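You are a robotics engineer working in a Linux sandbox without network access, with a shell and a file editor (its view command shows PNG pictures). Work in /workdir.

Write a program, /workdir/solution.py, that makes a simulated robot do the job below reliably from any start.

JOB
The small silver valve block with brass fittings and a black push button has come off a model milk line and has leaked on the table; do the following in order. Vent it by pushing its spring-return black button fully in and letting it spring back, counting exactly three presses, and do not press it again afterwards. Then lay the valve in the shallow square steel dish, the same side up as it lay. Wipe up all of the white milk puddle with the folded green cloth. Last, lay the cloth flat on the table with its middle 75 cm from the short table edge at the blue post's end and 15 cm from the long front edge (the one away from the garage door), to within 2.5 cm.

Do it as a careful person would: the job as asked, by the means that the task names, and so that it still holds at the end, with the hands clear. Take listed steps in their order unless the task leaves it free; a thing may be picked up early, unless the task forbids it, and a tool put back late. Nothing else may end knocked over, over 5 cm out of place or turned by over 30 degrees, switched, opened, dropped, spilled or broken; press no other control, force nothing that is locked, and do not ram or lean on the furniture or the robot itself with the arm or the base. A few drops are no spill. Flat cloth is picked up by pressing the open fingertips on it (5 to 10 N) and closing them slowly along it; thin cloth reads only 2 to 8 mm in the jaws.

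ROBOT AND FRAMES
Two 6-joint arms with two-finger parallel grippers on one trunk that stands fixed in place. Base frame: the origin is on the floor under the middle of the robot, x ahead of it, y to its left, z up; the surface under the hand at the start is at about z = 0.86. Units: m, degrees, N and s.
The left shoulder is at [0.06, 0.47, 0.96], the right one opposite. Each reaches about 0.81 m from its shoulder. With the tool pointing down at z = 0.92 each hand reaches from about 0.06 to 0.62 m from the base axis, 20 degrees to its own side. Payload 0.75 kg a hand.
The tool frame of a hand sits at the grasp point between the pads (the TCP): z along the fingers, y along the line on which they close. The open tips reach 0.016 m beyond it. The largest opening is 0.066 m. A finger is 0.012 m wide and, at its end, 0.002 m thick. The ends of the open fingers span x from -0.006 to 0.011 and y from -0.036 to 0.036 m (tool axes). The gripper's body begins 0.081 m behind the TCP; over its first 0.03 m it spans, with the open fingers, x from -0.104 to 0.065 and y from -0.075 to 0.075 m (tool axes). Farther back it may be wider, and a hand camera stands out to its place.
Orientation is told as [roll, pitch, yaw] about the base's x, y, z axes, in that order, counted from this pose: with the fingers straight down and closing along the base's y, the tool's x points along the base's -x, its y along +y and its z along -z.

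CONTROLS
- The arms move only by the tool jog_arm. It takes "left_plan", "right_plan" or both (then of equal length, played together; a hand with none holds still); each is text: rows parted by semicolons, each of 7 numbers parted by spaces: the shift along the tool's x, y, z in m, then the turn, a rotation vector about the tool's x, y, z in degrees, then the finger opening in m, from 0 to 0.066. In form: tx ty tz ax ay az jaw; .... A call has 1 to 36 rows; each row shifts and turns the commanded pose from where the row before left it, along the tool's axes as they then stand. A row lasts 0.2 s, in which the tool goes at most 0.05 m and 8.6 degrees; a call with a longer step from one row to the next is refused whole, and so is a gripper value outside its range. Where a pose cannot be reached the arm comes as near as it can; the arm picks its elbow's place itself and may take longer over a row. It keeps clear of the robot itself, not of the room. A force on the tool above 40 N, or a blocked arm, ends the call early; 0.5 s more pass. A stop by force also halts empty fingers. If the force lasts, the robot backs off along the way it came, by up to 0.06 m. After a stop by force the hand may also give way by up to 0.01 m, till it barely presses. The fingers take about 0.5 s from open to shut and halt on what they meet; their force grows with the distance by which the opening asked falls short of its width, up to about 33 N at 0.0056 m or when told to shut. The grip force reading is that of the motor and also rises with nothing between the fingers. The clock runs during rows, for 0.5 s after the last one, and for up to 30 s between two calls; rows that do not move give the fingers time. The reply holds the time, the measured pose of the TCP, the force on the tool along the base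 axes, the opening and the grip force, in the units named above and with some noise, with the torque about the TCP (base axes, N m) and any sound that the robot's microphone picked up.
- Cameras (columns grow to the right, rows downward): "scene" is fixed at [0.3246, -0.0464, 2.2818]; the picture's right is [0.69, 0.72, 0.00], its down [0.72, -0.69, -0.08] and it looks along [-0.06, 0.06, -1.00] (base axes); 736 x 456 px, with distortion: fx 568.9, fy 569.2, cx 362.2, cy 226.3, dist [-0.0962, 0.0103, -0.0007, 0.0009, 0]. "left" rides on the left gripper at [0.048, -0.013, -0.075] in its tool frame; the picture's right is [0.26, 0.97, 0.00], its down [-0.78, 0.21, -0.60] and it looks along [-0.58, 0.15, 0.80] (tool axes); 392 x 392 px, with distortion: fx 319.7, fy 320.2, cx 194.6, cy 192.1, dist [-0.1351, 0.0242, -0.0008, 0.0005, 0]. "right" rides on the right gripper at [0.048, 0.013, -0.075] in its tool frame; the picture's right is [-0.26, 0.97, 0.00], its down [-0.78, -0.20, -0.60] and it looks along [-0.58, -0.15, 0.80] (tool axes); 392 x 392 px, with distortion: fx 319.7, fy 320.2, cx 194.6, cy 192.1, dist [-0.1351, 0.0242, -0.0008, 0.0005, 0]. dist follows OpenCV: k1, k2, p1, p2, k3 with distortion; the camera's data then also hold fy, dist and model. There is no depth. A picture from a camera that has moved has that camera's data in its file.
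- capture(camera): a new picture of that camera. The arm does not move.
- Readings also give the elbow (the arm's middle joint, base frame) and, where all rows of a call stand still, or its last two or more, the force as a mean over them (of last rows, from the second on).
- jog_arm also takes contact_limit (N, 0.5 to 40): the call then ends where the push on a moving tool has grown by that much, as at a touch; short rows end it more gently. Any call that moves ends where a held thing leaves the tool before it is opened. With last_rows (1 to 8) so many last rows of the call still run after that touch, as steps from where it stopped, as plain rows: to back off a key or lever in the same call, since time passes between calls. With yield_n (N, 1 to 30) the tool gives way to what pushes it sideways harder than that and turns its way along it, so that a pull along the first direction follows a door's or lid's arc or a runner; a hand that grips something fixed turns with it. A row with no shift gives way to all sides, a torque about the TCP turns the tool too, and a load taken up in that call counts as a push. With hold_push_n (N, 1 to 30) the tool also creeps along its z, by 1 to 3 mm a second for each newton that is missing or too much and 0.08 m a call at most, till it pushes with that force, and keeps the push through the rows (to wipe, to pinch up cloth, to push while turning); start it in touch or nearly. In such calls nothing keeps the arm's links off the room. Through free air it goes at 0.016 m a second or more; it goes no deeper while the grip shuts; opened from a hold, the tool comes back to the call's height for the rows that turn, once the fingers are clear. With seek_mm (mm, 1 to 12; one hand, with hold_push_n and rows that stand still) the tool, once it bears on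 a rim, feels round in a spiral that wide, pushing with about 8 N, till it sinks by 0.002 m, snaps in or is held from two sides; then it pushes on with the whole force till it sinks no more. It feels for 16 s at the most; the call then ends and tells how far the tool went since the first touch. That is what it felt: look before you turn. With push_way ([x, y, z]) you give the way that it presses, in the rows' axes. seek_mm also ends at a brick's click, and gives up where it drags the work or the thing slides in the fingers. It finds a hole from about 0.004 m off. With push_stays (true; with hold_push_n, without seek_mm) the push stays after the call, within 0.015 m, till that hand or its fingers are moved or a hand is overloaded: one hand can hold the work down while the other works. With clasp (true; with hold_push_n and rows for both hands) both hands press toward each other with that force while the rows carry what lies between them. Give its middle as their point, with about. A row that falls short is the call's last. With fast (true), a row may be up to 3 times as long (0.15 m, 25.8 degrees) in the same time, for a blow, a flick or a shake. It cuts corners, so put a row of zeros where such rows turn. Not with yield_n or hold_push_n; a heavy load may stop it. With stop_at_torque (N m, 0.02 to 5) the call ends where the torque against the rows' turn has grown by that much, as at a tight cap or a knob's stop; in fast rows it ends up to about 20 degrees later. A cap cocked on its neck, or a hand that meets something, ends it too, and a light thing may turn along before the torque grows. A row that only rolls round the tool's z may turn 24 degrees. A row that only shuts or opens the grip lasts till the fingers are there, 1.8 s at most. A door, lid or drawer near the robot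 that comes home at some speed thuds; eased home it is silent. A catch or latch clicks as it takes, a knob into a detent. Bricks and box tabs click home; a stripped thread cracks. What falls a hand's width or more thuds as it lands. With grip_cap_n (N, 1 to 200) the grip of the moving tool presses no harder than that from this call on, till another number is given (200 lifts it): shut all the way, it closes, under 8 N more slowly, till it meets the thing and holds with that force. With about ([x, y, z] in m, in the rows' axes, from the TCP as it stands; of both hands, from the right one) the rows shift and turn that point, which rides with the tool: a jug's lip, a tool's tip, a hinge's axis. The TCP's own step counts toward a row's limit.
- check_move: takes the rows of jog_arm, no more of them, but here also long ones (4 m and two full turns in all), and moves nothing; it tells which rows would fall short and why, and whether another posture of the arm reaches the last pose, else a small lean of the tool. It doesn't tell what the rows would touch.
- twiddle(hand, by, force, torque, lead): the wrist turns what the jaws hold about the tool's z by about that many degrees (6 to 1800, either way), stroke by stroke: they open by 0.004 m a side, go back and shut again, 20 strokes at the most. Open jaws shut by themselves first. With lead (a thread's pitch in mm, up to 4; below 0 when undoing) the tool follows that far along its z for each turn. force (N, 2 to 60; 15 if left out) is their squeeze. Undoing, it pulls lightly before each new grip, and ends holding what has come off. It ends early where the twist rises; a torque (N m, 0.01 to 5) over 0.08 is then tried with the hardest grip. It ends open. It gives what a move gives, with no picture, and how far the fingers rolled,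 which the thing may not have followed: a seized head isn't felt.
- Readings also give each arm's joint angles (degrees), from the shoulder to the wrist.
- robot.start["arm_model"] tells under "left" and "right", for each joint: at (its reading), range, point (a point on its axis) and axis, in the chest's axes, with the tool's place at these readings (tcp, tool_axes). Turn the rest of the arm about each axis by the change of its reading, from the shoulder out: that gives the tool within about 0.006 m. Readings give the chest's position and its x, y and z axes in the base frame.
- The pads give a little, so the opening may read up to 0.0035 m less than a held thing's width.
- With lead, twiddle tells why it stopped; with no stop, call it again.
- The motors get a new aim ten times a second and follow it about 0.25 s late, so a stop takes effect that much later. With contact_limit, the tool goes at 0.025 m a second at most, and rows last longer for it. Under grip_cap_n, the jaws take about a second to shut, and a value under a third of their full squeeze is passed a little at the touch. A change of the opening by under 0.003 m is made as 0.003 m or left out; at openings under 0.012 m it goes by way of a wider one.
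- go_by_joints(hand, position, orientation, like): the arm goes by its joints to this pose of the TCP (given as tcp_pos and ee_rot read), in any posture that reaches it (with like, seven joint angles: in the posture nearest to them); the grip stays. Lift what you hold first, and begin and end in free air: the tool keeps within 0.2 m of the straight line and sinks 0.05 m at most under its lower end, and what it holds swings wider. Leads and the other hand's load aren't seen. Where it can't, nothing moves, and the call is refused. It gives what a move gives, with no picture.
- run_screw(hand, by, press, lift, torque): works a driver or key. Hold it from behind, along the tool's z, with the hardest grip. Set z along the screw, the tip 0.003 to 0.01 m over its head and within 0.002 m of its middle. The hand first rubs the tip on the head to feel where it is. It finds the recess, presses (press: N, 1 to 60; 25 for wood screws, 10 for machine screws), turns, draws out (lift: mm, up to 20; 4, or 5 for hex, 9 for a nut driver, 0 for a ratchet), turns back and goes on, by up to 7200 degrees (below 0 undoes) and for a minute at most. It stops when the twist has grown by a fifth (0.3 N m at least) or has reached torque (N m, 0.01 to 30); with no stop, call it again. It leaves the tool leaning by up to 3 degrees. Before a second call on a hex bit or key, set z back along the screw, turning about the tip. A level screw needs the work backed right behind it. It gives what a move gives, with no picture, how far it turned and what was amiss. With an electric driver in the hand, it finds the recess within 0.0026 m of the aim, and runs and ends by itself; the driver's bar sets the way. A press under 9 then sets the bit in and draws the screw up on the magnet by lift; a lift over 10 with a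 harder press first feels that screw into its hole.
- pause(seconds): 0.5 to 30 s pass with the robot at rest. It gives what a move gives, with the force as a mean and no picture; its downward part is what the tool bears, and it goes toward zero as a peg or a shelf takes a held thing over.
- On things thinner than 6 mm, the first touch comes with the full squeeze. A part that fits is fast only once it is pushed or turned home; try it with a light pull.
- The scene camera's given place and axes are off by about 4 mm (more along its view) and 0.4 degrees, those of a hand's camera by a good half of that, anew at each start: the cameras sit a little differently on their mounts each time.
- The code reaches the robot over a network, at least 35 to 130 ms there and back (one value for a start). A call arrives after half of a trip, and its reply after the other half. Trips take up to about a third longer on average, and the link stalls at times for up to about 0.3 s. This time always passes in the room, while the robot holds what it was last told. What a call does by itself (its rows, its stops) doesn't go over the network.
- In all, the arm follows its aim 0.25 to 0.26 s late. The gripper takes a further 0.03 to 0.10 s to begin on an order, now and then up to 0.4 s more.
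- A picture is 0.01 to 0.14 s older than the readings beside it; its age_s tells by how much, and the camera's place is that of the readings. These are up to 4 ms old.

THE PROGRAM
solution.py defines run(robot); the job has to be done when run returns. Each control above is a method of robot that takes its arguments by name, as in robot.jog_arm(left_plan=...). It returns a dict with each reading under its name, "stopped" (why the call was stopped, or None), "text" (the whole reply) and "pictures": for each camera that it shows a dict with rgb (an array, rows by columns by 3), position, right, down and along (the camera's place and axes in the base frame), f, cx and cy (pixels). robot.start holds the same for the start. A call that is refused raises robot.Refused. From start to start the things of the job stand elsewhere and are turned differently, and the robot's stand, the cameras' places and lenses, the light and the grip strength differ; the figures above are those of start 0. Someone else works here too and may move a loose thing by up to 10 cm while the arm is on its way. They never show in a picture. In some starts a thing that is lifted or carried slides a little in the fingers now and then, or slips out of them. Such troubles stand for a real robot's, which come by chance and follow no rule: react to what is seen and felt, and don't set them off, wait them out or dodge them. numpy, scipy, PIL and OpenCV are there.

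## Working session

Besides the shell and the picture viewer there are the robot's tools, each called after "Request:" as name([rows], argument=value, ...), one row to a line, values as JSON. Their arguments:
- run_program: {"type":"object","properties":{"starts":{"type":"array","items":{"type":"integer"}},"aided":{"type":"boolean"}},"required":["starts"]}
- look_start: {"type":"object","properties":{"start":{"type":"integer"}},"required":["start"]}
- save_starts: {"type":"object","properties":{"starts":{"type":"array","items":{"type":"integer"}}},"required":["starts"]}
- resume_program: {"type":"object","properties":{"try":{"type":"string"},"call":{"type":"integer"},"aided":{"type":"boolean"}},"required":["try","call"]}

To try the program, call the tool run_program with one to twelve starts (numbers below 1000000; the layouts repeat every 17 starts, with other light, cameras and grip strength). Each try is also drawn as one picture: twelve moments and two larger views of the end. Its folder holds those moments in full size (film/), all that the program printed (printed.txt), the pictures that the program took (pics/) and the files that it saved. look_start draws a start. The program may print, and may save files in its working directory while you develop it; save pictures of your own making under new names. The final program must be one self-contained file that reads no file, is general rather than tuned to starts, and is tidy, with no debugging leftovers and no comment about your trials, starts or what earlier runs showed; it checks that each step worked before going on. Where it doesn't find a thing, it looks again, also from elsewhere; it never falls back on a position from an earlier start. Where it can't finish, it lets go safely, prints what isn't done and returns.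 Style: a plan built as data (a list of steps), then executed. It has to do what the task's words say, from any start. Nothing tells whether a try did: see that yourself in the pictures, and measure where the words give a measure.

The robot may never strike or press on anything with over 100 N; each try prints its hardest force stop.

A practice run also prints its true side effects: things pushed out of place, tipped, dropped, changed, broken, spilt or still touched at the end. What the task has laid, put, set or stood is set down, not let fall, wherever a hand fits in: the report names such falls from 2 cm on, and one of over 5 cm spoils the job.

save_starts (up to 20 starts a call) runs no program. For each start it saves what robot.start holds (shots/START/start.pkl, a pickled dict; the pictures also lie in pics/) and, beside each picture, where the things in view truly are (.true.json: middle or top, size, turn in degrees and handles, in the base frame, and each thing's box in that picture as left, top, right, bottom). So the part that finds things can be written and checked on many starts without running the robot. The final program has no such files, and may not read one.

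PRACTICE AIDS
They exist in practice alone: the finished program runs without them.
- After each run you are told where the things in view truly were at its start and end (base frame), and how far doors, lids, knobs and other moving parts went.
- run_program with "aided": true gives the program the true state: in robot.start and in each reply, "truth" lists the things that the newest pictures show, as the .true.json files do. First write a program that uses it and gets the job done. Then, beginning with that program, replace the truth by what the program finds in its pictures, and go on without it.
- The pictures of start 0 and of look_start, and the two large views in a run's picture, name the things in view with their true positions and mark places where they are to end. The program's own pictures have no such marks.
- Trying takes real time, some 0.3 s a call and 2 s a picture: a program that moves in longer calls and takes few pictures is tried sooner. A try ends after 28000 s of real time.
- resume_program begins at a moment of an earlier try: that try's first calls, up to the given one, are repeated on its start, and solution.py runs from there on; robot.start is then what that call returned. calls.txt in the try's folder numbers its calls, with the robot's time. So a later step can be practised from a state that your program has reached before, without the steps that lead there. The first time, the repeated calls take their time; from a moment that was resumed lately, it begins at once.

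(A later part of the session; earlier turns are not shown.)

View /workdir/pics/m0.png

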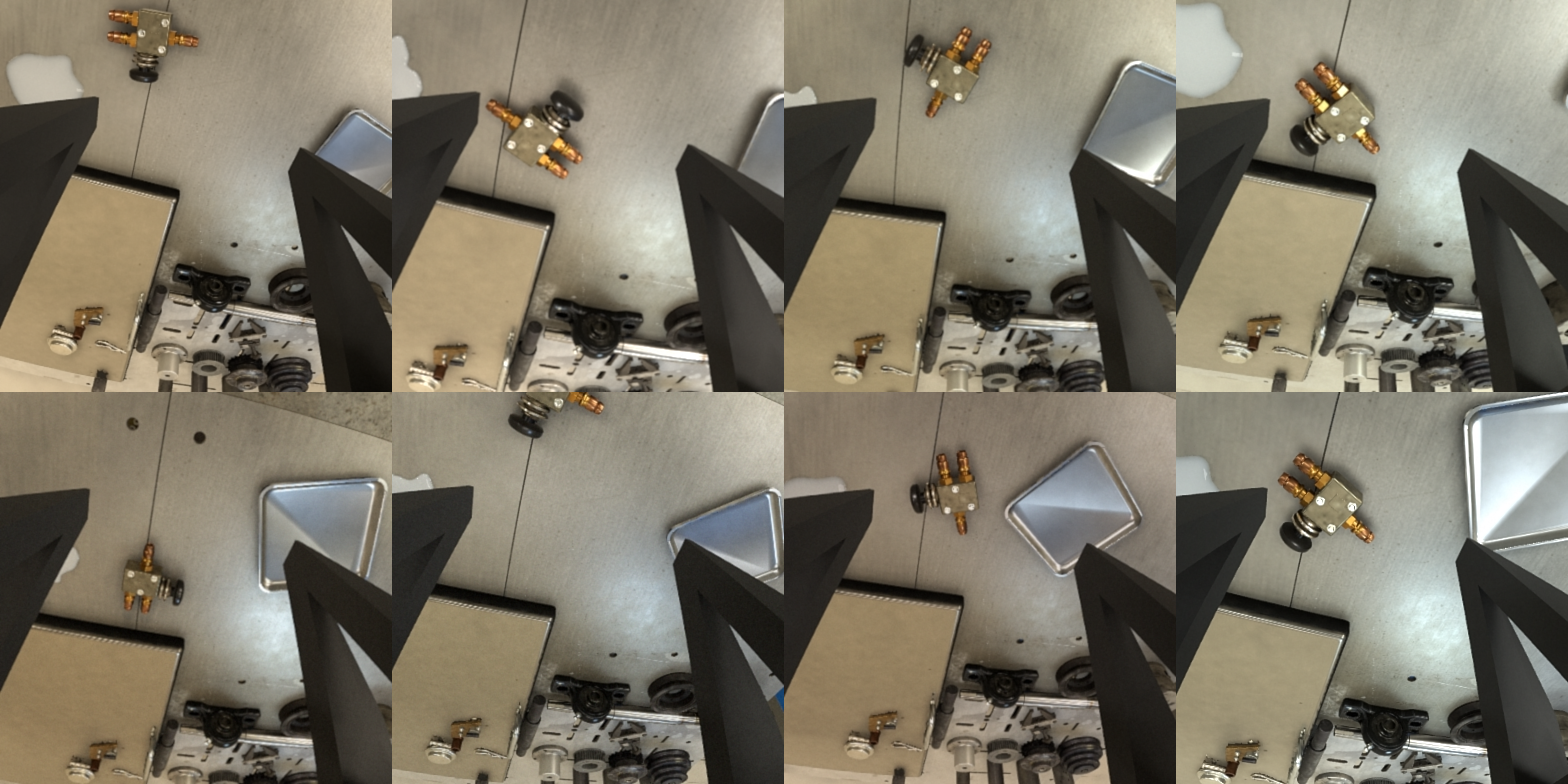

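```bash
cd /workdir; python3 - <<'E'
import json,numpy as np
A=[]
for s in range(17):
    T={}
    for c in ['scene','left','right']:
        for t in json.load(open(f'shots/{s}/pics/000_{c}.true.json'))['things']: T[t['name']]=t
    v=T['push-button air valve'];b=T['black valve button']
    y=np.radians(v['yaw']);R=np.array([[np.cos(y),np.sin(y)],[-np.sin(y),np.cos(y)]])
    A.append(np.r_[R@(np.array(b['handles'][0])-v['centre'])[:2],R@(np.array(b['centre'])-v['centre'])[:2]])
print(np.mean(A,0)*1000,np.std(A,0)*1000)
E
mkdir -p dev; cat > dev/lib0.py <<'E'
import pickle, numpy as np, cv2
from scipy.spatial.transform import Rotation as Rot
np.set_printoptions(precision=4, suppress=True, linewidth=160)
R0 = np.diag([-1., 1., -1.])
def rpy(r, p, y): return Rot.from_euler('xyz', [r, p, y], degrees=True).as_matrix() @ R0
def to_rpy(R): return Rot.from_matrix(R @ R0).as_euler('xyz', degrees=True)
class Arm:
    def __init__(s, robot, name):
        s.robot, s.name = robot, name
        s.r = robot.start
        s.p = np.array(s.r[name + '_tcp_pos']); s.R = rpy(*s.r[name + '_ee_rot']); s.jaw = min(0.066, s.r[name + '_gripper_width'])
    def g(s, k): return np.array(s.r[s.name + '_' + k])
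    def rows(s, p=None, R=None, jaw=None, step=0.04, turn=8, hold=0, n=None):
        p = s.p if p is None else np.array(p, float); R = s.R if R is None else R; jaw = s.jaw if jaw is None else jaw
        rv = Rot.from_matrix(s.R.T @ R).as_rotvec(degrees=True)
        n = n or max(1, int(np.ceil(max(np.linalg.norm(p - s.p) / step, np.linalg.norm(rv) / turn))))
        out = []; Rc = s.R
        for i in range(n):
            out.append([*(Rc.T @ (p - s.p) / n), *(rv / n), jaw]); Rc = Rc @ Rot.from_rotvec(rv / n, degrees=True).as_matrix()
        out += [[0] * 6 + [jaw]] * hold
        s.p, s.R, s.jaw = p, R, jaw
        return out
    def play(s, rows, tag='', **kw):
        for i in range(0, len(rows), 36):
            s.r = s.robot.jog_arm(**{s.name + '_plan': '; '.join(' '.join('%.5f' % v for v in r) for r in rows[i:i + 36])}, **kw)
        s.show(tag)
        return s.r
    def show(s, tag=''):
        print(tag, s.name, 't', s.r['t'], 'cmd', s.p, to_rpy(s.R).round(1), 'got', s.g('tcp_pos'), s.g('ee_rot'), 'F', s.g('contact_force'), 'w', s.g('gripper_width'), s.g('gripper_force'), s.r['stopped'], list(s.r.get('pictures') or []), [l for l in s.r['text'].split('\n') if 'sound' in l.lower() or 'hear' in l.lower()])
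    def go(s, p=None, R=None, jaw=None, step=0.04, turn=8, hold=0, tag='', n=None, **kw):
        return s.play(s.rows(p, R, jaw, step, turn, hold, n), tag, **kw)
N = [0]
def snap(robot, cam, tag=''):
    r = robot.capture(camera=cam)
    pickle.dump(dict(r), open('s%02d_%s%s.pkl' % (N[0], cam, tag), 'wb')); N[0] += 1
    return r
def truth(r):
    t = r['truth']
    if isinstance(t, dict): t = t.get('things', t)
    return {x['name']: x for x in t}
E
cat > dev/e1.py <<'E'
def run(robot):
    L, Rr = Arm(robot, 'left'), Arm(robot, 'right')
    T = truth(robot.start); v = T['push-button air valve']; c = np.array(v['centre'])
    r = Rr.go([0.25, -0.62, 1.10], rpy(0, 0, 0)); print(r['text']); print(r.keys())
    L.go([0.10, 0.72, 1.12], rpy(0, 0, 45))
    r = snap(robot, 'scene'); print(r['text'])
    for k in range(3): L.go(tag='still')
    L.go([c[0], c[1], 1.05], rpy(0, 0, 0)); snap(robot, 'left')
    L.go([c[0], c[1], 0.98]); snap(robot, 'left')
    L.go([c[0], c[1], 0.925]); snap(robot, 'left'); snap(robot, 'scene')
    for yaw in (-84, -174, 96):
        L.go(R=rpy(0, 0, (yaw + to_rpy(L.R)[2]) / 2))
        L.go(R=rpy(0, 0, yaw)); snap(robot, 'left')
    L.go([c[0], c[1], 0.96], rpy(0, 0, 0))
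    L.go([c[0] - 0.01, c[1], 0.925], rpy(0, 35, 0)); snap(robot, 'left')
    L.go([c[0], c[1], 0.96], rpy(0, 0, 0))
    L.go([c[0] - 0.03, c[1], 0.92], rpy(0, -25, 6)); snap(robot, 'left')
    L.go([c[0], c[1], 0.96], rpy(0, 0, -84))
    L.go([c[0], c[1] + 0.05, 0.92], rpy(0, -30, -84)); snap(robot, 'left')
    L.go([c[0], c[1], 0.96], rpy(0, 0, -174))
    L.go([c[0] + 0.05, c[1], 0.92], rpy(0, -25, -174)); snap(robot, 'left')
    L.go([c[0], c[1], 1.0], rpy(0, 0, -174))
E
cat dev/lib0.py dev/e1.py > solution.py
```

```text
[ -4.80090068 -41.72309249  -4.89189828 -35.59618979] [0.37581584 0.33363922 0.46876118 0.41548955]
```

Request:
run_program(starts=[0], aided=true)

```text
start 0: the program ran to its end; ended at 50 s after 35 calls; force stops 0; side effects: folded cloth was laid on the spill, not wiped over it; picture: runs/003_start0/film.png
truly, at the start (base frame, m): black valve button middle [0.335, 0.151, 0.876], slid to -0.0 (shut 0.0, open 0.004); push-button air valve middle [0.299, 0.153, 0.874], turned 96.0 degrees; weigh dish top [0.375, 0.425, 0.864], turned -12.0 degrees; folded cleaning cloth middle [0.31, -0.215, 0.87], turned -33.0 degrees; table front strip top [0.325, -0.12, 0.86], turned -90.0 degrees; square weighing dish middle [0.375, 0.425, 0.866], turned -12.0 degrees; steel spur gear middle [0.525, -0.255, 0.874], turned -90.0 degrees; set-screw shaft collar middle [0.5, -0.33, 0.867], turned -90.0 degrees; bearing inner ring middle [0.621, 0.313, 0.892], turned to 0.0 degrees (shut 0.0, open 360.0); scrubbing brush middle [0.615, -0.265, 0.877], turned -8.0 degrees; black pillow block bearing middle [0.623, 0.313, 0.893], turned -90.0 degrees
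truly, at the end (base frame, m): black valve button middle [0.335, 0.151, 0.876], slid to -0.0 (shut 0.0, open 0.004); push-button air valve middle [0.299, 0.153, 0.874], turned 96.0 degrees; weigh dish top [0.375, 0.425, 0.864], turned -12.0 degrees; folded cleaning cloth middle [0.31, -0.215, 0.87], turned -33.0 degrees; table front strip top [0.325, -0.12, 0.86], turned -90.0 degrees; square weighing dish middle [0.375, 0.425, 0.866], turned -12.0 degrees; bearing inner ring middle [0.621, 0.313, 0.892], turned to 0.0 degrees (shut 0.0, open 360.0); stainless rinse pan middle [0.575, -0.592, 0.91], turned -90.0 degrees; tin with rust-guard oil middle [0.515, -0.445, 0.882], turned -90.0 degrees; black pillow block bearing middle [0.623, 0.313, 0.893], turned -90.0 degrees; set-screw shaft collar middle [0.5, -0.33, 0.867], turned -90.0 degrees
truly, parts that move: black valve button slides from 0 (shut) to 4 (open) mm: -0 at the start, -0 to -0 on the way, -0 at the end; bearing inner ring turns from 0 (shut) to 360 (open) degrees: 0 at the start, 0 to 0 on the way, 0 at the end
0.2985 0.1572 1.0501] [-0.3  0.   0.2] F [-8.  12.3 -7.9] w 0.066 0.1 None [] []
 left t 14.4 cmd [0.299 0.153 0.98 ] [0. 0. 0.] got [0.2994 0.1533 0.9868] [-0.6 -0.3  0. ] F [ 2.5 -1.4  6.7] w 0.066 0.0 None [] []
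 left t 15.5 cmd [0.299 0.153 0.925] [0. 0. 0.] got [0.3005 0.1515 0.9325] [-0.7 -0.4  0. ] F [ 1.3 -3.3  4.6] w 0.066 0.1 None [] []
 left t 17.5 cmd [0.299 0.153 0.925] [  0.   0. -42.] got [0.3006 0.1522 0.9286] [  0.   -0.5 -41.6] F [-0.7  1.8  2.5] w 0.066 0.0 None [] []
 left t 19.3 cmd [0.299 0.153 0.925] [  0.   0. -84.] got [0.3006 0.1522 0.9286] [  0.3  -0.4 -83.6] F [0.6 1.1 3.1] w 0.066 0.1 None [] []
 left t 21.2 cmd [0.299 0.153 0.925] [   0.    0. -129.] got [0.3005 0.1522 0.9286] [   0.4   -0.1 -128.6] F [-0.4  0.8  2.7] w 0.066 0.0 None [] []
 left t 23.0 cmd [0.299 0.153 0.925] [   0.    0. -174.] got [0.3004 0.1522 0.9286] [   0.4    0.2 -173.4] F [-0.3  1.6  3.2] w 0.066 0.0 None [] []
 left t 27.1 cmd [0.299 0.153 0.925] [  0.   0. -39.] got [0.3006 0.1515 0.9286] [  0.   -0.6 -39.4] F [1.3 0.3 4.8] w 0.066 0.0 None [] []
 left t 31.1 cmd [0.299 0.153 0.925] [ 0.  0. 96.] got [0.3002 0.152  0.9277] [-0.4  0.3 95.7] F [-3.5  5.7  0.4] w 0.066 0.0 None [] []
 left t 34.2 cmd [0.299 0.153 0.96 ] [0. 0. 0.] got [0.2978 0.1539 0.948 ] [1.4 1.1 0.4] F [-1.9  0.7 -9.3] w 0.066 0.0 None [] []
 left t 35.8 cmd [0.289 0.153 0.925] [ 0. 35.  0.] got [0.2882 0.1529 0.9254] [-0.1 34.1  0. ] F [-13.7  11.4  -1.3] w 0.066 0.0 None [] []
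 left t 37.5 cmd [0.299 0.153 0.96 ] [0. 0. 0.] got [0.301  0.1522 0.9518] [ 0.8  1.2 -0.1] F [ 10.5 -13.    1.9] w 0.066 0.0 None [] []
 left t 39.0 cmd [0.269 0.153 0.92 ] [  0. -25.   6.] got [0.2708 0.1525 0.9168] [  0.9 -24.8   5.9] F [  4.9 -12.3   0.5] w 0.066 0.2 None [] []
 left t 42.1 cmd [0.299 0.153 0.96 ] [  0.   0. -84.] got [0.2969 0.1535 0.9612] [  0.3  -0.2 -83.9] F [-9.9 11.7 -4. ] w 0.066 0.1 None [] []
 left t 43.5 cmd [0.299 0.203 0.92 ] [ -0. -30. -84.] got [0.2984 0.1998 0.916 ] [ -0.5 -29.4 -84.5] F [10.6 -8.6 -0.4] w 0.066 0.0 None [] []
 left t 46.6 cmd [0.299 0.153 0.96 ] [   0.    0. -174.] got [0.2986 0.155  0.962 ] [   0.4    0.2 -173.4] F [-8.6 11.9 -4.2] w 0.066 0.1 None [] []
 left t 48.0 cmd [0.349 0.153 0.92 ] [   0.  -25. -174.] got [0.348  0.1536 0.9226] [   0.2  -24.3 -174.3] F [-15.   11.4  -2.9] w 0.066 0.0 None [] []
 left t 49.5 cmd [0.299 0.153 1.   ] [   0.    0. -174.] got [0.3004 0.1498 0.9926] [  -0.8   -0.9 -174. ] F [ 11.4 -13.1   3. ] w 0.066 0.1 None [] []
```

```bash
cd /workdir; ls runs/003_start0 runs/003_start0/*/; head -60 runs/003_start0/printed.txt | cut -c1-220; python3 -c "
import cv2,numpy as np,glob,pickle
ims=[cv2.cvtColor(pickle.load(open(f,'rb'))['pictures']['left']['rgb'],cv2.COLOR_RGB2BGR) for f in sorted(glob.glob('runs/003_start0/**/s*_left.pkl',recursive=True))]
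while len(ims)<12: ims.append(0*ims[0])
cv2.imwrite(f'pics/m0.png',np.vstack([np.hstack(ims[i:i+4]) for i in (0,4,8)]))
"
```

```text
runs/003_start0:
calls.txt
film
film.png
pics
printed.txt
s00_scene.pkl
s01_left.pkl
s02_left.pkl
s03_left.pkl
s04_scene.pkl
s05_left.pkl
s06_left.pkl
s07_left.pkl
s08_left.pkl
s09_left.pkl
s10_left.pkl
s11_left.pkl
solution.py

runs/003_start0/film/:
00_0s.png
01_7s.png
02_7s.png
03_13s.png
04_16s.png
05_21s.png
06_21s.png
07_27s.png
08_34s.png
09_42s.png
10_48s.png
11_50s.png

runs/003_start0/pics/:
000_left.json
000_left.png
000_right.json
000_right.png
000_scene.json
000_scene.png
004_scene.json
004_scene.png
010_left.json
010_left.png
012_left.json
012_left.png
014_left.json
014_left.png
015_scene.json
015_scene.png
018_left.json
018_left.png
022_left.json
022_left.png
026_left.json
026_left.png
030_left.json
030_left.png
033_left.json
033_left.png
037_left.json
037_left.png
041_left.json
041_left.png
 right t 3.6 cmd [ 0.25 -0.62  1.1 ] [0. 0. 0.] got [ 0.2468 -0.619   1.0933] [ 1.4 -0.2  0.3] F [-7.3  6.  -9.2] w 0.066 0.1 None [] []
t: 3.6
left_tcp_pos: [0.2893, 0.2046, 1.1277]
left_ee_rot: [0.5, 0.5, 0.0]
left_contact_force: [-0.3, 1.7, -2.5]
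left_moment: [-0.12, -0.05, 0.0]
left_gripper_width: 0.066
left_gripper_force: 0.1
left_joint angles: [49.1, 0.3, 0.0, 76.7, 0.1, 103.8, 49.1]
left_elbow: [0.0999, 0.4241, 1.26]
right_tcp_pos: [0.2468, -0.619, 1.0933]
right_ee_rot: [1.4, -0.2, 0.3]
right_contact_force: [-7.3, 6.0, -9.2]
right_moment: [-0.16, -0.17, -0.06]
right_gripper_width: 0.066
right_gripper_force: 0.1
right_joint angles: [-39.5, -21.9, 0.0, 105.7, 1.2, 97.0, -39.7]
right_elbow: [0.0161, -0.4341, 1.2611]
right joints allow a turn about the tool's z of: [210.0, -130.0]
chest position: [0.0001, 0.0, 0.96]
chest axes: [[1.0, 0.0, 0.0], [0.0, 1.0, 0.0], [0.0, 0.0, 1.0]]
dict_keys(['stopped', 'text', 't', 'left_tcp_pos', 'left_ee_rot', 'left_contact_force', 'left_moment', 'left_gripper_width', 'left_gripper_force', 'left_joint angles', 'left_elbow', 'right_tcp_pos', 'right_ee_rot', 'righ
 left t 7.0 cmd [0.1  0.72 1.12] [ 0.  0. 45.] got [0.1002 0.716  1.1123] [-1.5  0.9 44.9] F [ -0.4 -10.3  -8. ] w 0.066 0.0 None [] []
taken
still left t 7.9 cmd [0.1  0.72 1.12] [ 0.  0. 45.] got [0.0993 0.7179 1.1118] [-1.6  0.9 44.9] F [ -0.8 -10.6  -8.1] w 0.066 0.0 None [] []
still left t 8.7 cmd [0.1  0.72 1.12] [ 0.  0. 45.] got [0.0993 0.7179 1.1118] [-1.6  0.9 44.9] F [  0.1 -10.1  -8.1] w 0.066 0.1 None [] []
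still left t 9.5 cmd [0.1  0.72 1.12] [ 0.  0. 45.] got [0.0993 0.7179 1.1118] [-1.6  0.9 44.9] F [ -0.8 -10.6  -8.1] w 0.066 0.0 None [] []
 left t 13.3 cmd [0.299 0.153 1.05 ] [0. 0. 0.] got [0.2985 0.1572 1.0501] [-0.3  0.   0.2] F [-8.  12.3 -7.9] w 0.066 0.1 None [] []
 left t 14.4 cmd [0.299 0.153 0.98 ] [0. 0. 0.] got [0.2994 0.1533 0.9868] [-0.6 -0.3  0. ] F [ 2.5 -1.4  6.7] w 0.066 0.0 None [] []
 left t 15.5 cmd [0.299 0.153 0.925] [0. 0. 0.] got [0.3005 0.1515 0.9325] [-0.7 -0.4  0. ] F [ 1.3 -3.3  4.6] w 0.066 0.1 None [] []
 left t 17.5 cmd [0.299 0.153 0.925] [  0.   0. -42.] got [0.3006 0.1522 0.9286] [  0.   -0.5 -41.6] F [-0.7  1.8  2.5] w 0.066 0.0 None [] []
 left t 19.3 cmd [0.299 0.153 0.925] [  0.   0. -84.] got [0.3006 0.1522 0.9286] [  0.3  -0.4 -83.6] F [0.6 1.1 3.1] w 0.066 0.1 None [] []
 left t 21.2 cmd [0.299 0.153 0.925] [   0.    0. -129.] got [0.3005 0.1522 0.9286] [   0.4   -0.1 -128.6] F [-0.4  0.8  2.7] w 0.066 0.0 None [] []
 left t 23.0 cmd [0.299 0.153 0.925] [   0.    0. -174.] got [0.3004 0.1522 0.9286] [   0.4    0.2 -173.4] F [-0.3  1.6  3.2] w 0.066 0.0 None [] []
 left t 27.1 cmd [0.299 0.153 0.925] [  0.   0. -39.] got [0.3006 0.1515 0.9286] [  0.   -0.6 -39.4] F [1.3 0.3 4.8] w 0.066 0.0 None [] []
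 left t 31.1 cmd [0.299 0.153 0.925] [ 0.  0. 96.] got [0.3002 0.152  0.9277] [-0.4  0.3 95.7] F [-3.5  5.7  0.4] w 0.066 0.0 None [] []
 left t 34.2 cmd [0.299 0.153 0.96 ] [0. 0. 0.] got [0.2978 0.1539 0.948 ] [1.4 1.1 0.4] F [-1.9  0.7 -9.3] w 0.066 0.0 None [] []
 left t 35.8 cmd [0.289 0.153 0.925] [ 0. 35.  0.] got [0.2882 0.1529 0.9254] [-0.1 34.1  0. ] F [-13.7  11.4  -1.3] w 0.066 0.0 None [] []
 left t 37.5 cmd [0.299 0.153 0.96 ] [0. 0. 0.] got [0.301  0.1522 0.9518] [ 0.8  1.2 -0.1] F [ 10.5 -13.    1.9] w 0.066 0.0 None [] []
 left t 39.0 cmd [0.269 0.153 0.92 ] [  0. -25.   6.] got [0.2708 0.1525 0.9168] [  0.9 -24.8   5.9] F [  4.9 -12.3   0.5] w 0.066 0.2 None [] []
 left t 42.1 cmd [0.299 0.153 0.96 ] [  0.   0. -84.] got [0.2969 0.1535 0.9612] [  0.3  -0.2 -83.9] F [-9.9 11.7 -4. ] w 0.066 0.1 None [] []
 left t 43.5 cmd [0.299 0.203 0.92 ] [ -0. -30. -84.] got [0.2984 0.1998 0.916 ] [ -0.5 -29.4 -84.5] F [10.6 -8.6 -0.4] w 0.066 0.0 None [] []
 left t 46.6 cmd [0.299 0.153 0.96 ] [   0.    0. -174.] got [0.2986 0.155  0.962 ] [   0.4    0.2 -173.4] F [-8.6 11.9 -4.2] w 0.066 0.1 None [] []
 left t 48.0 cmd [0.349 0.153 0.92 ] [   0.  -25. -174.] got [0.348  0.1536 0.9226] [   0.2  -24.3 -174.3] F [-15.   11.4  -2.9] w 0.066 0.0 None [] []
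 left t 49.5 cmd [0.299 0.153 1.   ] [   0.    0. -174.] got [0.3004 0.1498 0.9926] [  -0.8   -0.9 -174. ] F [ 11.4 -13.1   3. ] w 0.066 0.1 None [] []
```

View /workdir/pics/m0.png

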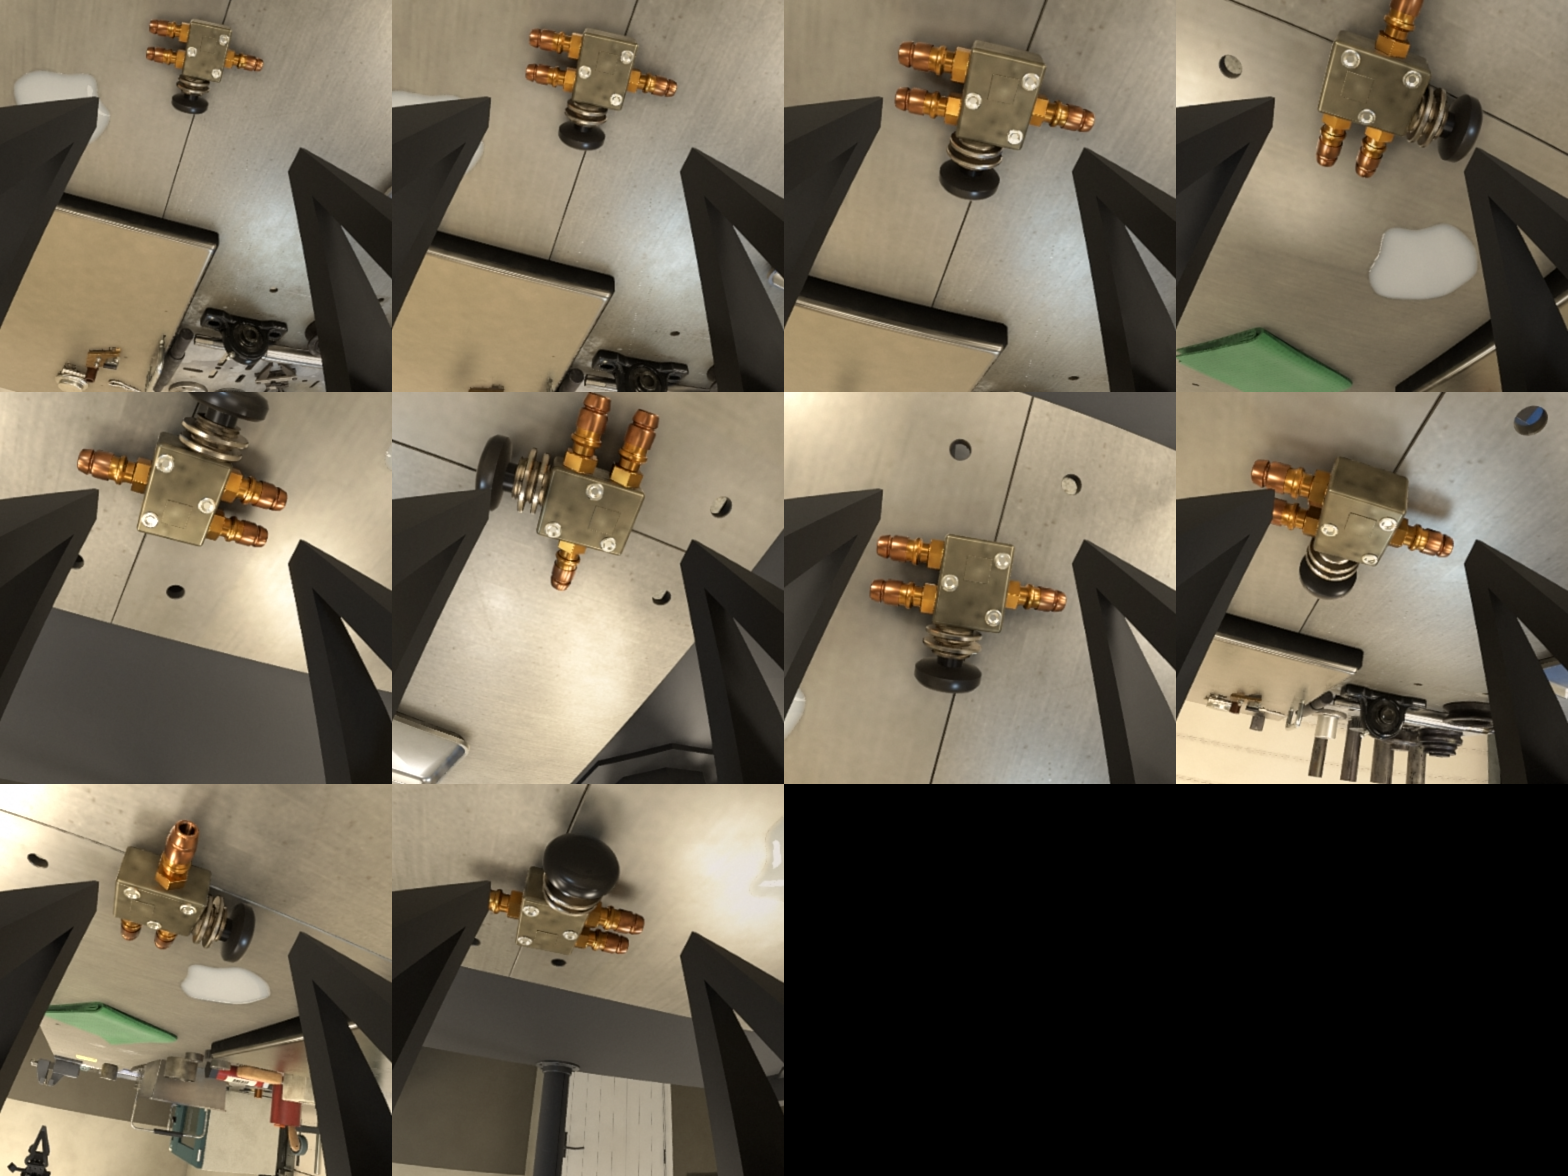

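View /workdir/runs/003_start0/film.png

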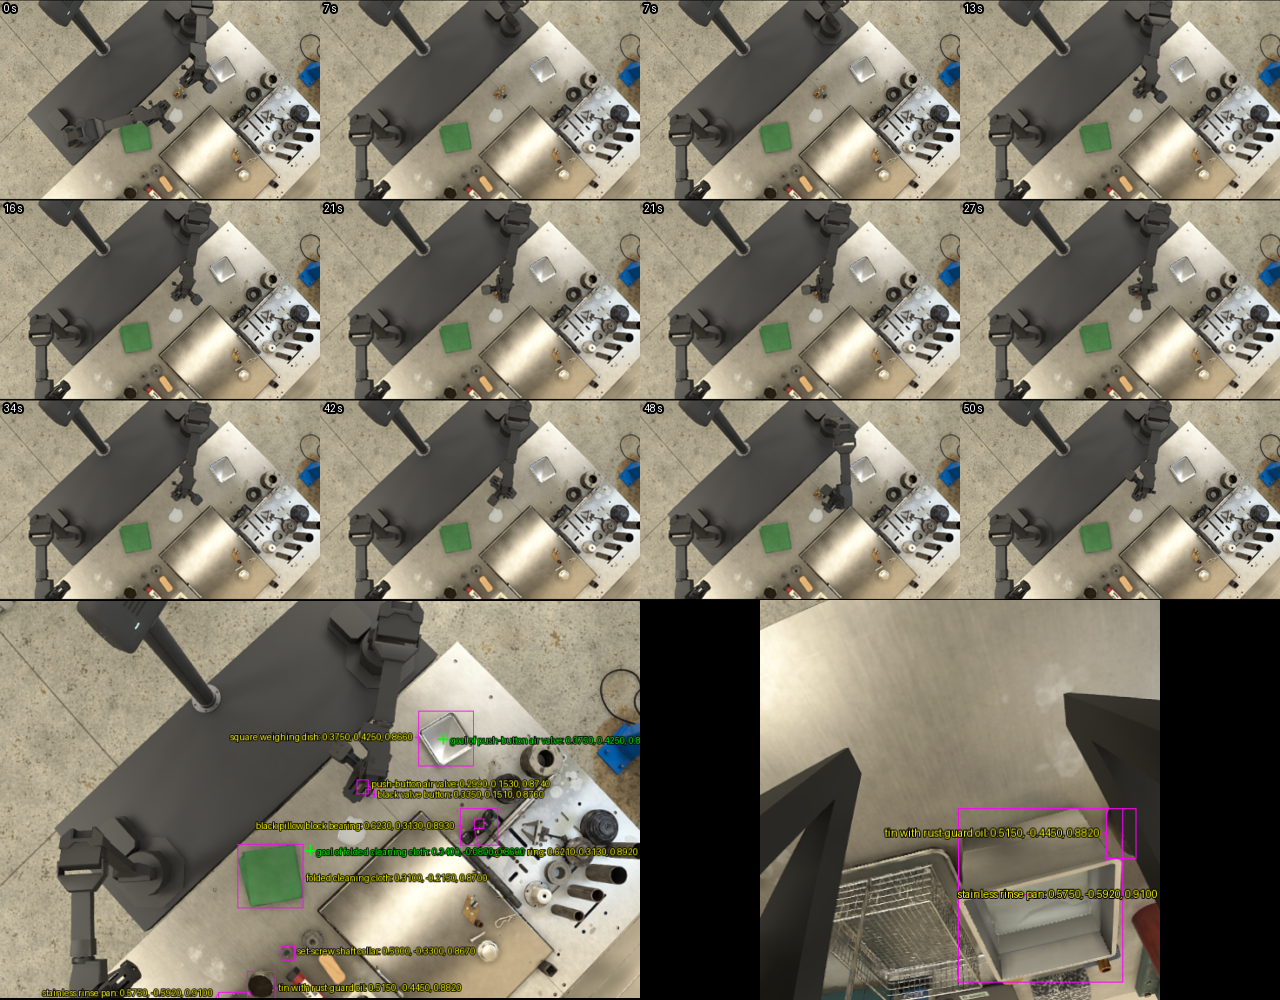

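```bash
cd /workdir; cat > dev/cam.py <<'E'
import numpy as np, cv2, pickle
class Cam:
    def __init__(s, pic):
        s.rgb = np.asarray(pic['rgb']); s.p = np.array(pic['position'], float)
        s.R = np.column_stack([pic['right'], pic['down'], pic['along']])
        s.K = np.array([[pic['f'], 0, pic['cx']], [0, pic.get('fy', pic['f']), pic['cy']], [0, 0, 1.]]); s.d = np.array(pic.get('dist', [0]*5), float)
    def px(s, P):
        P = np.asarray(P, float); q = (P - s.p) @ s.R; x = q[..., 0] / q[..., 2]; y = q[..., 1] / q[..., 2]
        k1, k2, p1, p2, k3 = s.d; r = x * x + y * y; g = 1 + k1 * r + k2 * r * r + k3 * r ** 3
        return np.stack([s.K[0, 0] * (x * g + 2 * p1 * x * y + p2 * (r + 2 * x * x)) + s.K[0, 2], s.K[1, 1] * (y * g + p1 * (r + 2 * y * y) + 2 * p2 * x * y) + s.K[1, 2]], -1)
    def rays(s, uv):
        n = cv2.undistortPointsIter(np.asarray(uv, float).reshape(-1, 1, 2), s.K, s.d, None, None, (3, 30, 1e-8)).reshape(-1, 2)
        return np.c_[n, np.ones(len(n))] @ s.R.T
    def plane(s, uv, z):
        d = s.rays(uv); return s.p + d * ((z - s.p[2]) / d[:, 2])[:, None]
    def ortho(s, c, half, res, z, yaw=0):
        hx, hy = (half, half) if np.isscalar(half) else half
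        a, b = np.meshgrid(np.arange(-hx, hx, res), np.arange(-hy, hy, res), indexing='ij')
        co, si = np.cos(np.radians(yaw)), np.sin(np.radians(yaw))
        uv = s.px(np.stack([c[0] + co * a - si * b, c[1] + si * a + co * b, z + 0 * a], -1)).astype(np.float32)
        return cv2.remap(s.rgb, uv[..., 0], uv[..., 1], cv2.INTER_CUBIC)
def load(f):
    d = pickle.load(open(f, 'rb')); return d, Cam(list(d['pictures'].values())[0])
def save(f, im): cv2.imwrite(f, cv2.cvtColor(im, cv2.COLOR_RGB2BGR))
E
python3 - <<'E'
import sys; sys.path.insert(0,'dev')
from cam import *
import glob
from scipy.optimize import least_squares
from scipy.spatial.transform import Rotation as Rot
fs=sorted(glob.glob('runs/003_start0/s*_left.pkl'))
# screws: A (two-fitting side), B (back), C (front)
G=[[(194,52),(223,40),(216,74)],[(584,72),(627,56),(616,99)],[(972,100),(1030,81),(1015,137)],[(1367,117),(1350,57),(1412,78)],[(207,505),(150,520),(164,462)],[(594,491),(609,545),(554,530)],[(950,582),(1001,562),(993,616)],[(1330,531),(1387,524),(1370,560)],[(152,924),(133,894),(189,910)],[(570,935),(524,941),(531,911)]]
for i,f in enumerate(fs):
    d,c=load(f); uv=np.array(G[i],float)-[392*(i%4),392*(i//4)]
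    g=c.rgb.min(2).astype(float)
    for k in range(3):
        for it in range(3):
            yy,xx=np.mgrid[:392,:392]; rad=np.linalg.norm(uv[1]-uv[2])*0.2
            m=((xx-uv[k,0])**2+(yy-uv[k,1])**2<max(rad,7)**2); w=m*np.clip(g-130,0,30); uv[k]=(w*xx).sum()/w.sum(),(w*yy).sum()/w.sum()
    P=c.plane(uv,0.887)
    y=np.radians(6);R=np.array([[np.cos(y),np.sin(y)],[-np.sin(y),np.cos(y)]])
    print(i,((P[:,:2]-[0.299,0.153])@R.T*1000).round(1).tolist(),[round(np.linalg.norm(P[a]-P[b])*1000,1) for a,b in((0,1),(0,2),(1,2))])
d,c=load(fs[6])
out=[]
for z in (0.887,0.876):
    o=c.ortho([0.304,0.153],0.06,0.00015,z,6)
    for k in range(0,800,67): 
        kk=int(round(k/67*66.667)); cv2.line(o,(kk,0),(kk,799),(0,255,255),1);cv2.line(o,(0,kk),(799,kk),(0,255,255),1)
    out.append(o)
save('pics/a.png',np.hstack(out))
E
```

```text
0 [[2.8, -1.0], [-8.7, 20.4], [15.5, 19.5]] [np.float64(24.3), np.float64(24.1), np.float64(24.2)]
1 [[0.1, -3.4], [-11.4, 17.4], [12.8, 16.6]] [np.float64(23.7), np.float64(23.7), np.float64(24.3)]
2 [[-2.9, -5.7], [-14.1, 14.7], [9.7, 13.9]] [np.float64(23.4), np.float64(23.3), np.float64(23.9)]
3 [[0.1, -2.6], [-11.6, 17.8], [12.2, 16.1]] [np.float64(23.5), np.float64(22.3), np.float64(23.8)]
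4 [[3.4, -5.0], [-8.3, 15.6], [15.2, 14.6]] [np.float64(23.6), np.float64(22.9), np.float64(23.5)]
5 [[0.6, -9.0], [-10.9, 12.3], [12.8, 11.1]] [np.float64(24.2), np.float64(23.5), np.float64(23.7)]
6 [[-3.6, -5.3], [-14.6, 15.1], [9.0, 14.2]] [np.float64(23.2), np.float64(23.3), np.float64(23.6)]
7 [[-1.9, -11.3], [-13.0, 9.5], [12.4, 8.6]] [np.float64(23.5), np.float64(24.5), np.float64(25.4)]
8 [[-10.0, 12.4], [-20.1, 30.2], [1.1, 28.5]] [np.float64(20.4), np.float64(19.6), np.float64(21.4)]
9 [[10.3, -2.0], [-1.6, 17.3], [20.8, 15.7]] [np.float64(22.7), np.float64(20.6), np.float64(22.5)]
```

View /workdir/pics/a.png

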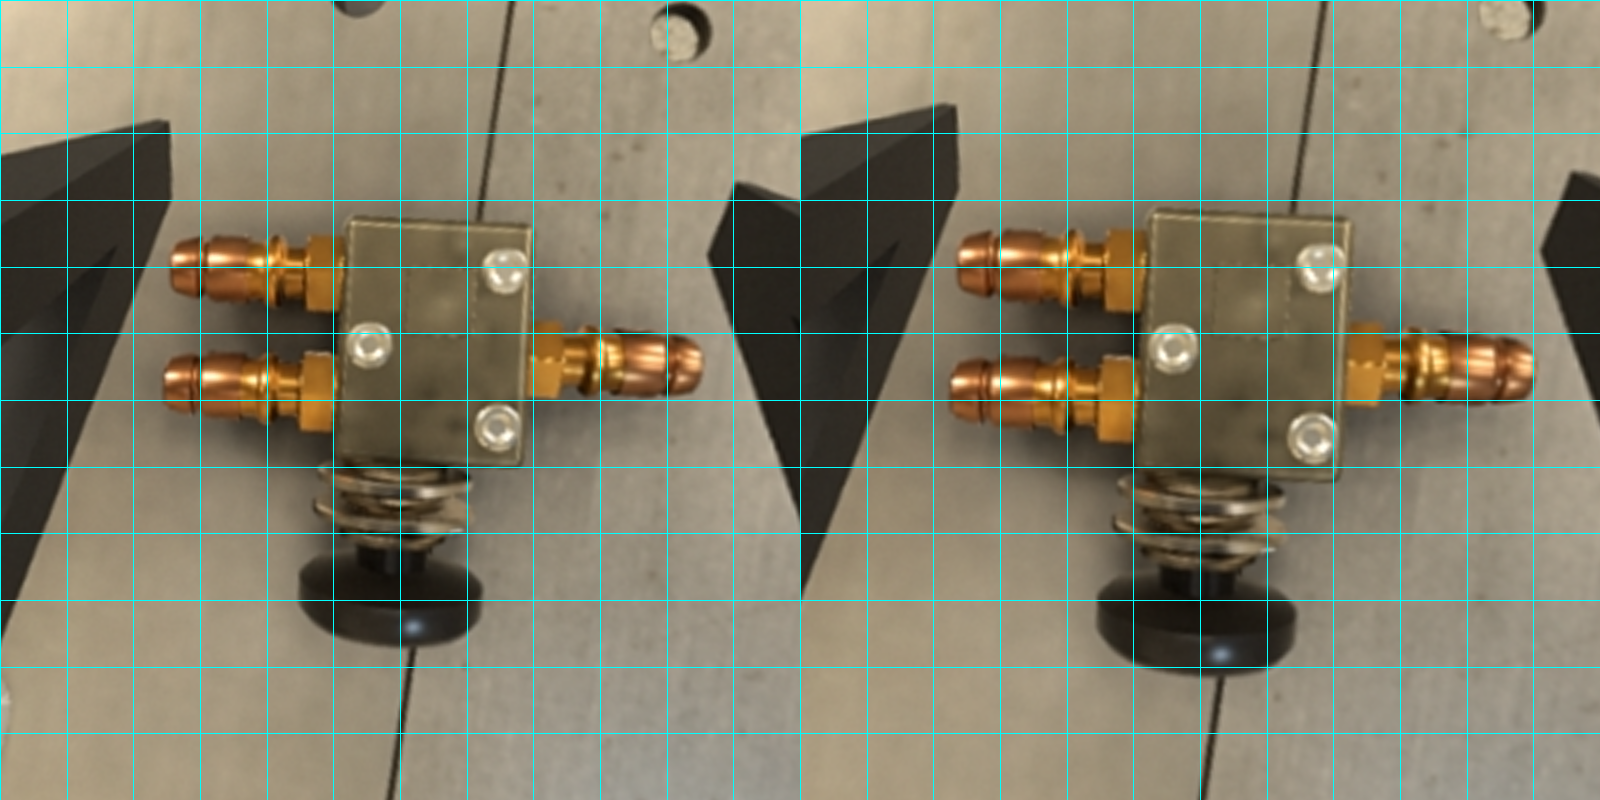

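```bash
cd /workdir; python3 - <<'E'
import sys; sys.path.insert(0,'dev')
from cam import *
d,c=load('runs/003_start0/s00_scene.pkl'); print(c.plane([[404,264],[526,46],[368,357],[486,241]],0.86))
E
cat > dev/e2.py <<'E'
def run(robot):
    L, A = Arm(robot, 'left'), Arm(robot, 'right')
    T = truth(robot.start); v = T['folded cleaning cloth']; c = np.array(v['centre'])
    L.go([0.36, 0.16, 0.98], rpy(0, -20, -100))
    def look(t):
        r = snap(robot, 'left'); print(t, truth(r).get('folded cleaning cloth'))
    A.go([c[0], c[1], 0.95], rpy(0, 0, 0)); snap(robot, 'right'); look('hover')
    for z in (0.91, 0.90, 0.89, 0.885, 0.88, 0.875, 0.87, 0.865):
        A.go([c[0], c[1], z], step=0.005, hold=3)
    look('pressed'); snap(robot, 'right')
    A.play([[0] * 6 + [j] for j in np.linspace(0.06, 0, 12)] + [[0] * 7] * 3); A.jaw = 0
    look('pinched'); snap(robot, 'right')
    A.go([0.385, -0.06, 0.865], step=0.015); look('slid')
    A.go([0.385, 0.02, 0.865], step=0.015); look('slid')
    A.go([0.35, -0.12, 0.865], step=0.015); look('back'); snap(robot, 'scene')
    A.go([0.35, -0.12, 0.92], step=0.015); look('lift')
    A.go([0.35, -0.12, 0.98], step=0.015); look('lift'); snap(robot, 'right')
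    A.go([0.34, -0.12, 0.88], step=0.015); look('down')
    A.go(jaw=0.066, hold=3)
    A.go([0.34, -0.12, 0.98], step=0.015); look('up')
    A.go([0.25, -0.62, 1.10]); snap(robot, 'scene')
E
cat dev/lib0.py dev/e2.py > solution.py
cat > dev/mont.py <<'E'
import cv2,numpy as np,glob,sys
# usage: mont.py out cols scale files...
out,cols,sc=sys.argv[1],int(sys.argv[2]),float(sys.argv[3])
ims=[]
for f in sys.argv[4:]:
    im=cv2.resize(cv2.imread(f),None,fx=sc,fy=sc,interpolation=cv2.INTER_AREA if sc<1 else cv2.INTER_CUBIC)
    p=f.split('/'); cv2.putText(im,(p[1].split('_')[-1]+' ' if len(p)>2 else '')+p[-1][:-4],(3,12),0,0.4,(0,255,255),1); ims.append(im)
H=max(i.shape[0] for i in ims);W=max(i.shape[1] for i in ims)
ims=[cv2.copyMakeBorder(i,0,H-i.shape[0],0,W-i.shape[1],0) for i in ims]
while len(ims)%cols: ims.append(0*ims[0])
cv2.imwrite(out,np.vstack([np.hstack(ims[i:i+cols]) for i in range(0,len(ims),cols)]))
E
```

```text
[[ 0.38157751  0.0433233   0.86      ]
 [ 0.19377872  0.66943788  0.86      ]
 [ 0.48621074 -0.18042981  0.86      ]
 [ 0.48249491  0.2325661   0.86      ]]
```

Request:
run_program(starts=[0], aided=true)

```text
start 0: the program ran to its end; ended at 44 s after 36 calls; force stops 0; side effects: none; picture: runs/004_start0/film.png
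truly, at the start (base frame, m): black valve button middle [0.335, 0.151, 0.876], slid to -0.0 (shut 0.0, open 0.004); push-button air valve middle [0.299, 0.153, 0.874], turned 96.0 degrees; weigh dish top [0.375, 0.425, 0.864], turned -12.0 degrees; folded cleaning cloth middle [0.31, -0.215, 0.87], turned -33.0 degrees; table front strip top [0.325, -0.12, 0.86], turned -90.0 degrees; square weighing dish middle [0.375, 0.425, 0.866], turned -12.0 degrees; steel spur gear middle [0.525, -0.255, 0.874], turned -90.0 degrees; set-screw shaft collar middle [0.5, -0.33, 0.867], turned -90.0 degrees; bearing inner ring middle [0.621, 0.313, 0.892], turned to 0.0 degrees (shut 0.0, open 360.0); scrubbing brush middle [0.615, -0.265, 0.877], turned -8.0 degrees; black pillow block bearing middle [0.623, 0.313, 0.893], turned -90.0 degrees
truly, at the end (base frame, m): black valve button middle [0.333, 0.147, 0.876], slid to -0.0 (shut 0.0, open 0.004); push-button air valve middle [0.298, 0.152, 0.874], turned 91.0 degrees; weigh dish top [0.375, 0.425, 0.864], turned -12.0 degrees; folded cleaning cloth middle [0.329, -0.127, 0.87], turned -12.0 degrees; table front strip top [0.325, -0.12, 0.86], turned -90.0 degrees; square weighing dish middle [0.375, 0.425, 0.866], turned -12.0 degrees; bearing inner ring middle [0.621, 0.313, 0.892], turned to 0.0 degrees (shut 0.0, open 360.0); black pillow block bearing middle [0.623, 0.313, 0.893], turned -90.0 degrees; stainless rinse pan middle [0.575, -0.592, 0.91], turned -90.0 degrees; tin with rust-guard oil middle [0.515, -0.445, 0.882], turned -90.0 degrees; dark v-belt sheave middle [0.604, 0.452, 0.872], turned -90.0 degrees; brass terminal plate middle [0.769, 0.13, 0.894], turned -90.0 degrees; polished stepped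 shaft middle [0.672, 0.427, 0.873], turned -90.0 degrees; stainless tank lid middle [0.75, 0.018, 0.891], turned -90.0 degrees; corroded stub shaft middle [0.765, 0.239, 0.874], turned -90.0 degrees; set-screw shaft collar middle [0.5, -0.33, 0.867], turned -90.0 degrees
truly, parts that move: black valve button slides from 0 (shut) to 4 (open) mm: -0 at the start, -0 to -0 on the way, -0 at the end; bearing inner ring turns from 0 (shut) to 360 (open) degrees: 0 at the start, 0 to 0 on the way, 0 at the end
pinched {'name': 'folded cleaning cloth', 'centre': [0.317, -0.183, 0.865], 'size': [0.161, 0.168, 0.02], 'yaw': -33.0, 'tilt': 1, 'foot_top_z': [0.853, 0.877]}
 right t 26.7 cmd [ 0.385 -0.06   0.865] [0. 0. 0.] got [ 0.379  -0.0582  0.8854] [ 1.4 -0.3  0.4] F [-20.  -22.8  14.9] w 0.0 25.8 None [] []
slid {'name': 'folded cleaning cloth', 'centre': [0.372, -0.031, 0.865], 'size': [0.161, 0.168, 0.02], 'yaw': -20.0, 'tilt': 1, 'foot_top_z': [0.854, 0.877]}
 right t 28.6 cmd [0.385 0.02  0.865] [0. 0. 0.] got [0.3905 0.018  0.8857] [ 1.3 -0.9 -0.3] F [-16.  -27.1   8.5] w 0.0 25.6 None [] []
slid {'name': 'folded cleaning cloth', 'centre': [0.379, 0.042, 0.866], 'size': [0.161, 0.168, 0.02], 'yaw': -12.0, 'tilt': 1, 'foot_top_z': [0.854, 0.877]}
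 right t 31.3 cmd [ 0.35  -0.12   0.865] [0. 0. 0.] got [ 0.3512 -0.1058  0.8856] [ 2.9 -1.5  0.1] F [11.  19.4 18.4] w 0.0 25.7 None [] []
back {'name': 'folded cleaning cloth', 'centre': [0.339, -0.08, 0.865], 'size': [0.161, 0.168, 0.02], 'yaw': -12.0, 'tilt': 1, 'foot_top_z': [0.852, 0.877]}
 right t 33.1 cmd [ 0.35 -0.12  0.92] [0. 0. 0.] got [ 0.3465 -0.1214  0.9059] [-1.1  1.3 -0.1] F [-1.1 -0.7 -9.7] w 0.0 25.8 None [] []
lift {'name': 'folded cleaning cloth', 'centre': [0.333, -0.095, 0.87], 'size': [0.161, 0.168, 0.02], 'yaw': -12.0, 'tilt': 0, 'foot_top_z': [0.859, 0.88]}
 right t 34.6 cmd [ 0.35 -0.12  0.98] [0. 0. 0.] got [ 0.3475 -0.1198  0.965 ] [-1.1  1.4  0. ] F [ 0.6  0.8 -9.5] w 0.0 25.7 None [] []
lift {'name': 'folded cleaning cloth', 'centre': [0.333, -0.095, 0.87], 'size': [0.161, 0.168, 0.02], 'yaw': -12.0, 'tilt': 0, 'foot_top_z': [0.86, 0.88]}
 right t 36.8 cmd [ 0.34 -0.12  0.88] [0. 0. 0.] got [ 0.3412 -0.1191  0.8921] [ 1.1 -0.6  0. ] F [4.2 2.8 7.6] w 0.0 26.4 None [] []
down {'name': 'folded cleaning cloth', 'centre': [0.333, -0.095, 0.868], 'size': [0.161, 0.168, 0.02], 'yaw': -12.0, 'tilt': 0, 'foot_top_z': [0.858, 0.878]}
 right t 38.7 cmd [ 0.34 -0.12  0.88] [0. 0. 0.] got [ 0.3403 -0.1181  0.8907] [ 1.1 -0.6  0.2] F [0.6 0.  8.9] w 0.0656 0.1 None [] []
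 right t 40.6 cmd [ 0.34 -0.12  0.98] [0. 0. 0.] got [ 0.3371 -0.1214  0.9655] [-1.2  1.4  0.3] F [ 0.   1.2 -8.4] w 0.0658 0.1 None [] []
up {'name': 'folded cleaning cloth', 'centre': [0.329, -0.127, 0.87], 'size': [0.161, 0.168, 0.02], 'yaw': -12.0, 'tilt': 0, 'foot_top_z': [0.86, 0.88]}
 right t 44.1 cmd [ 0.25 -0.62  1.1 ] [0. 0. 0.] got [ 0.2477 -0.6187  1.0958] [ 1.4 -0.3  0.2] F [ -7.2   7.4 -10.1] w 0.0658 0.0 None [] []
```

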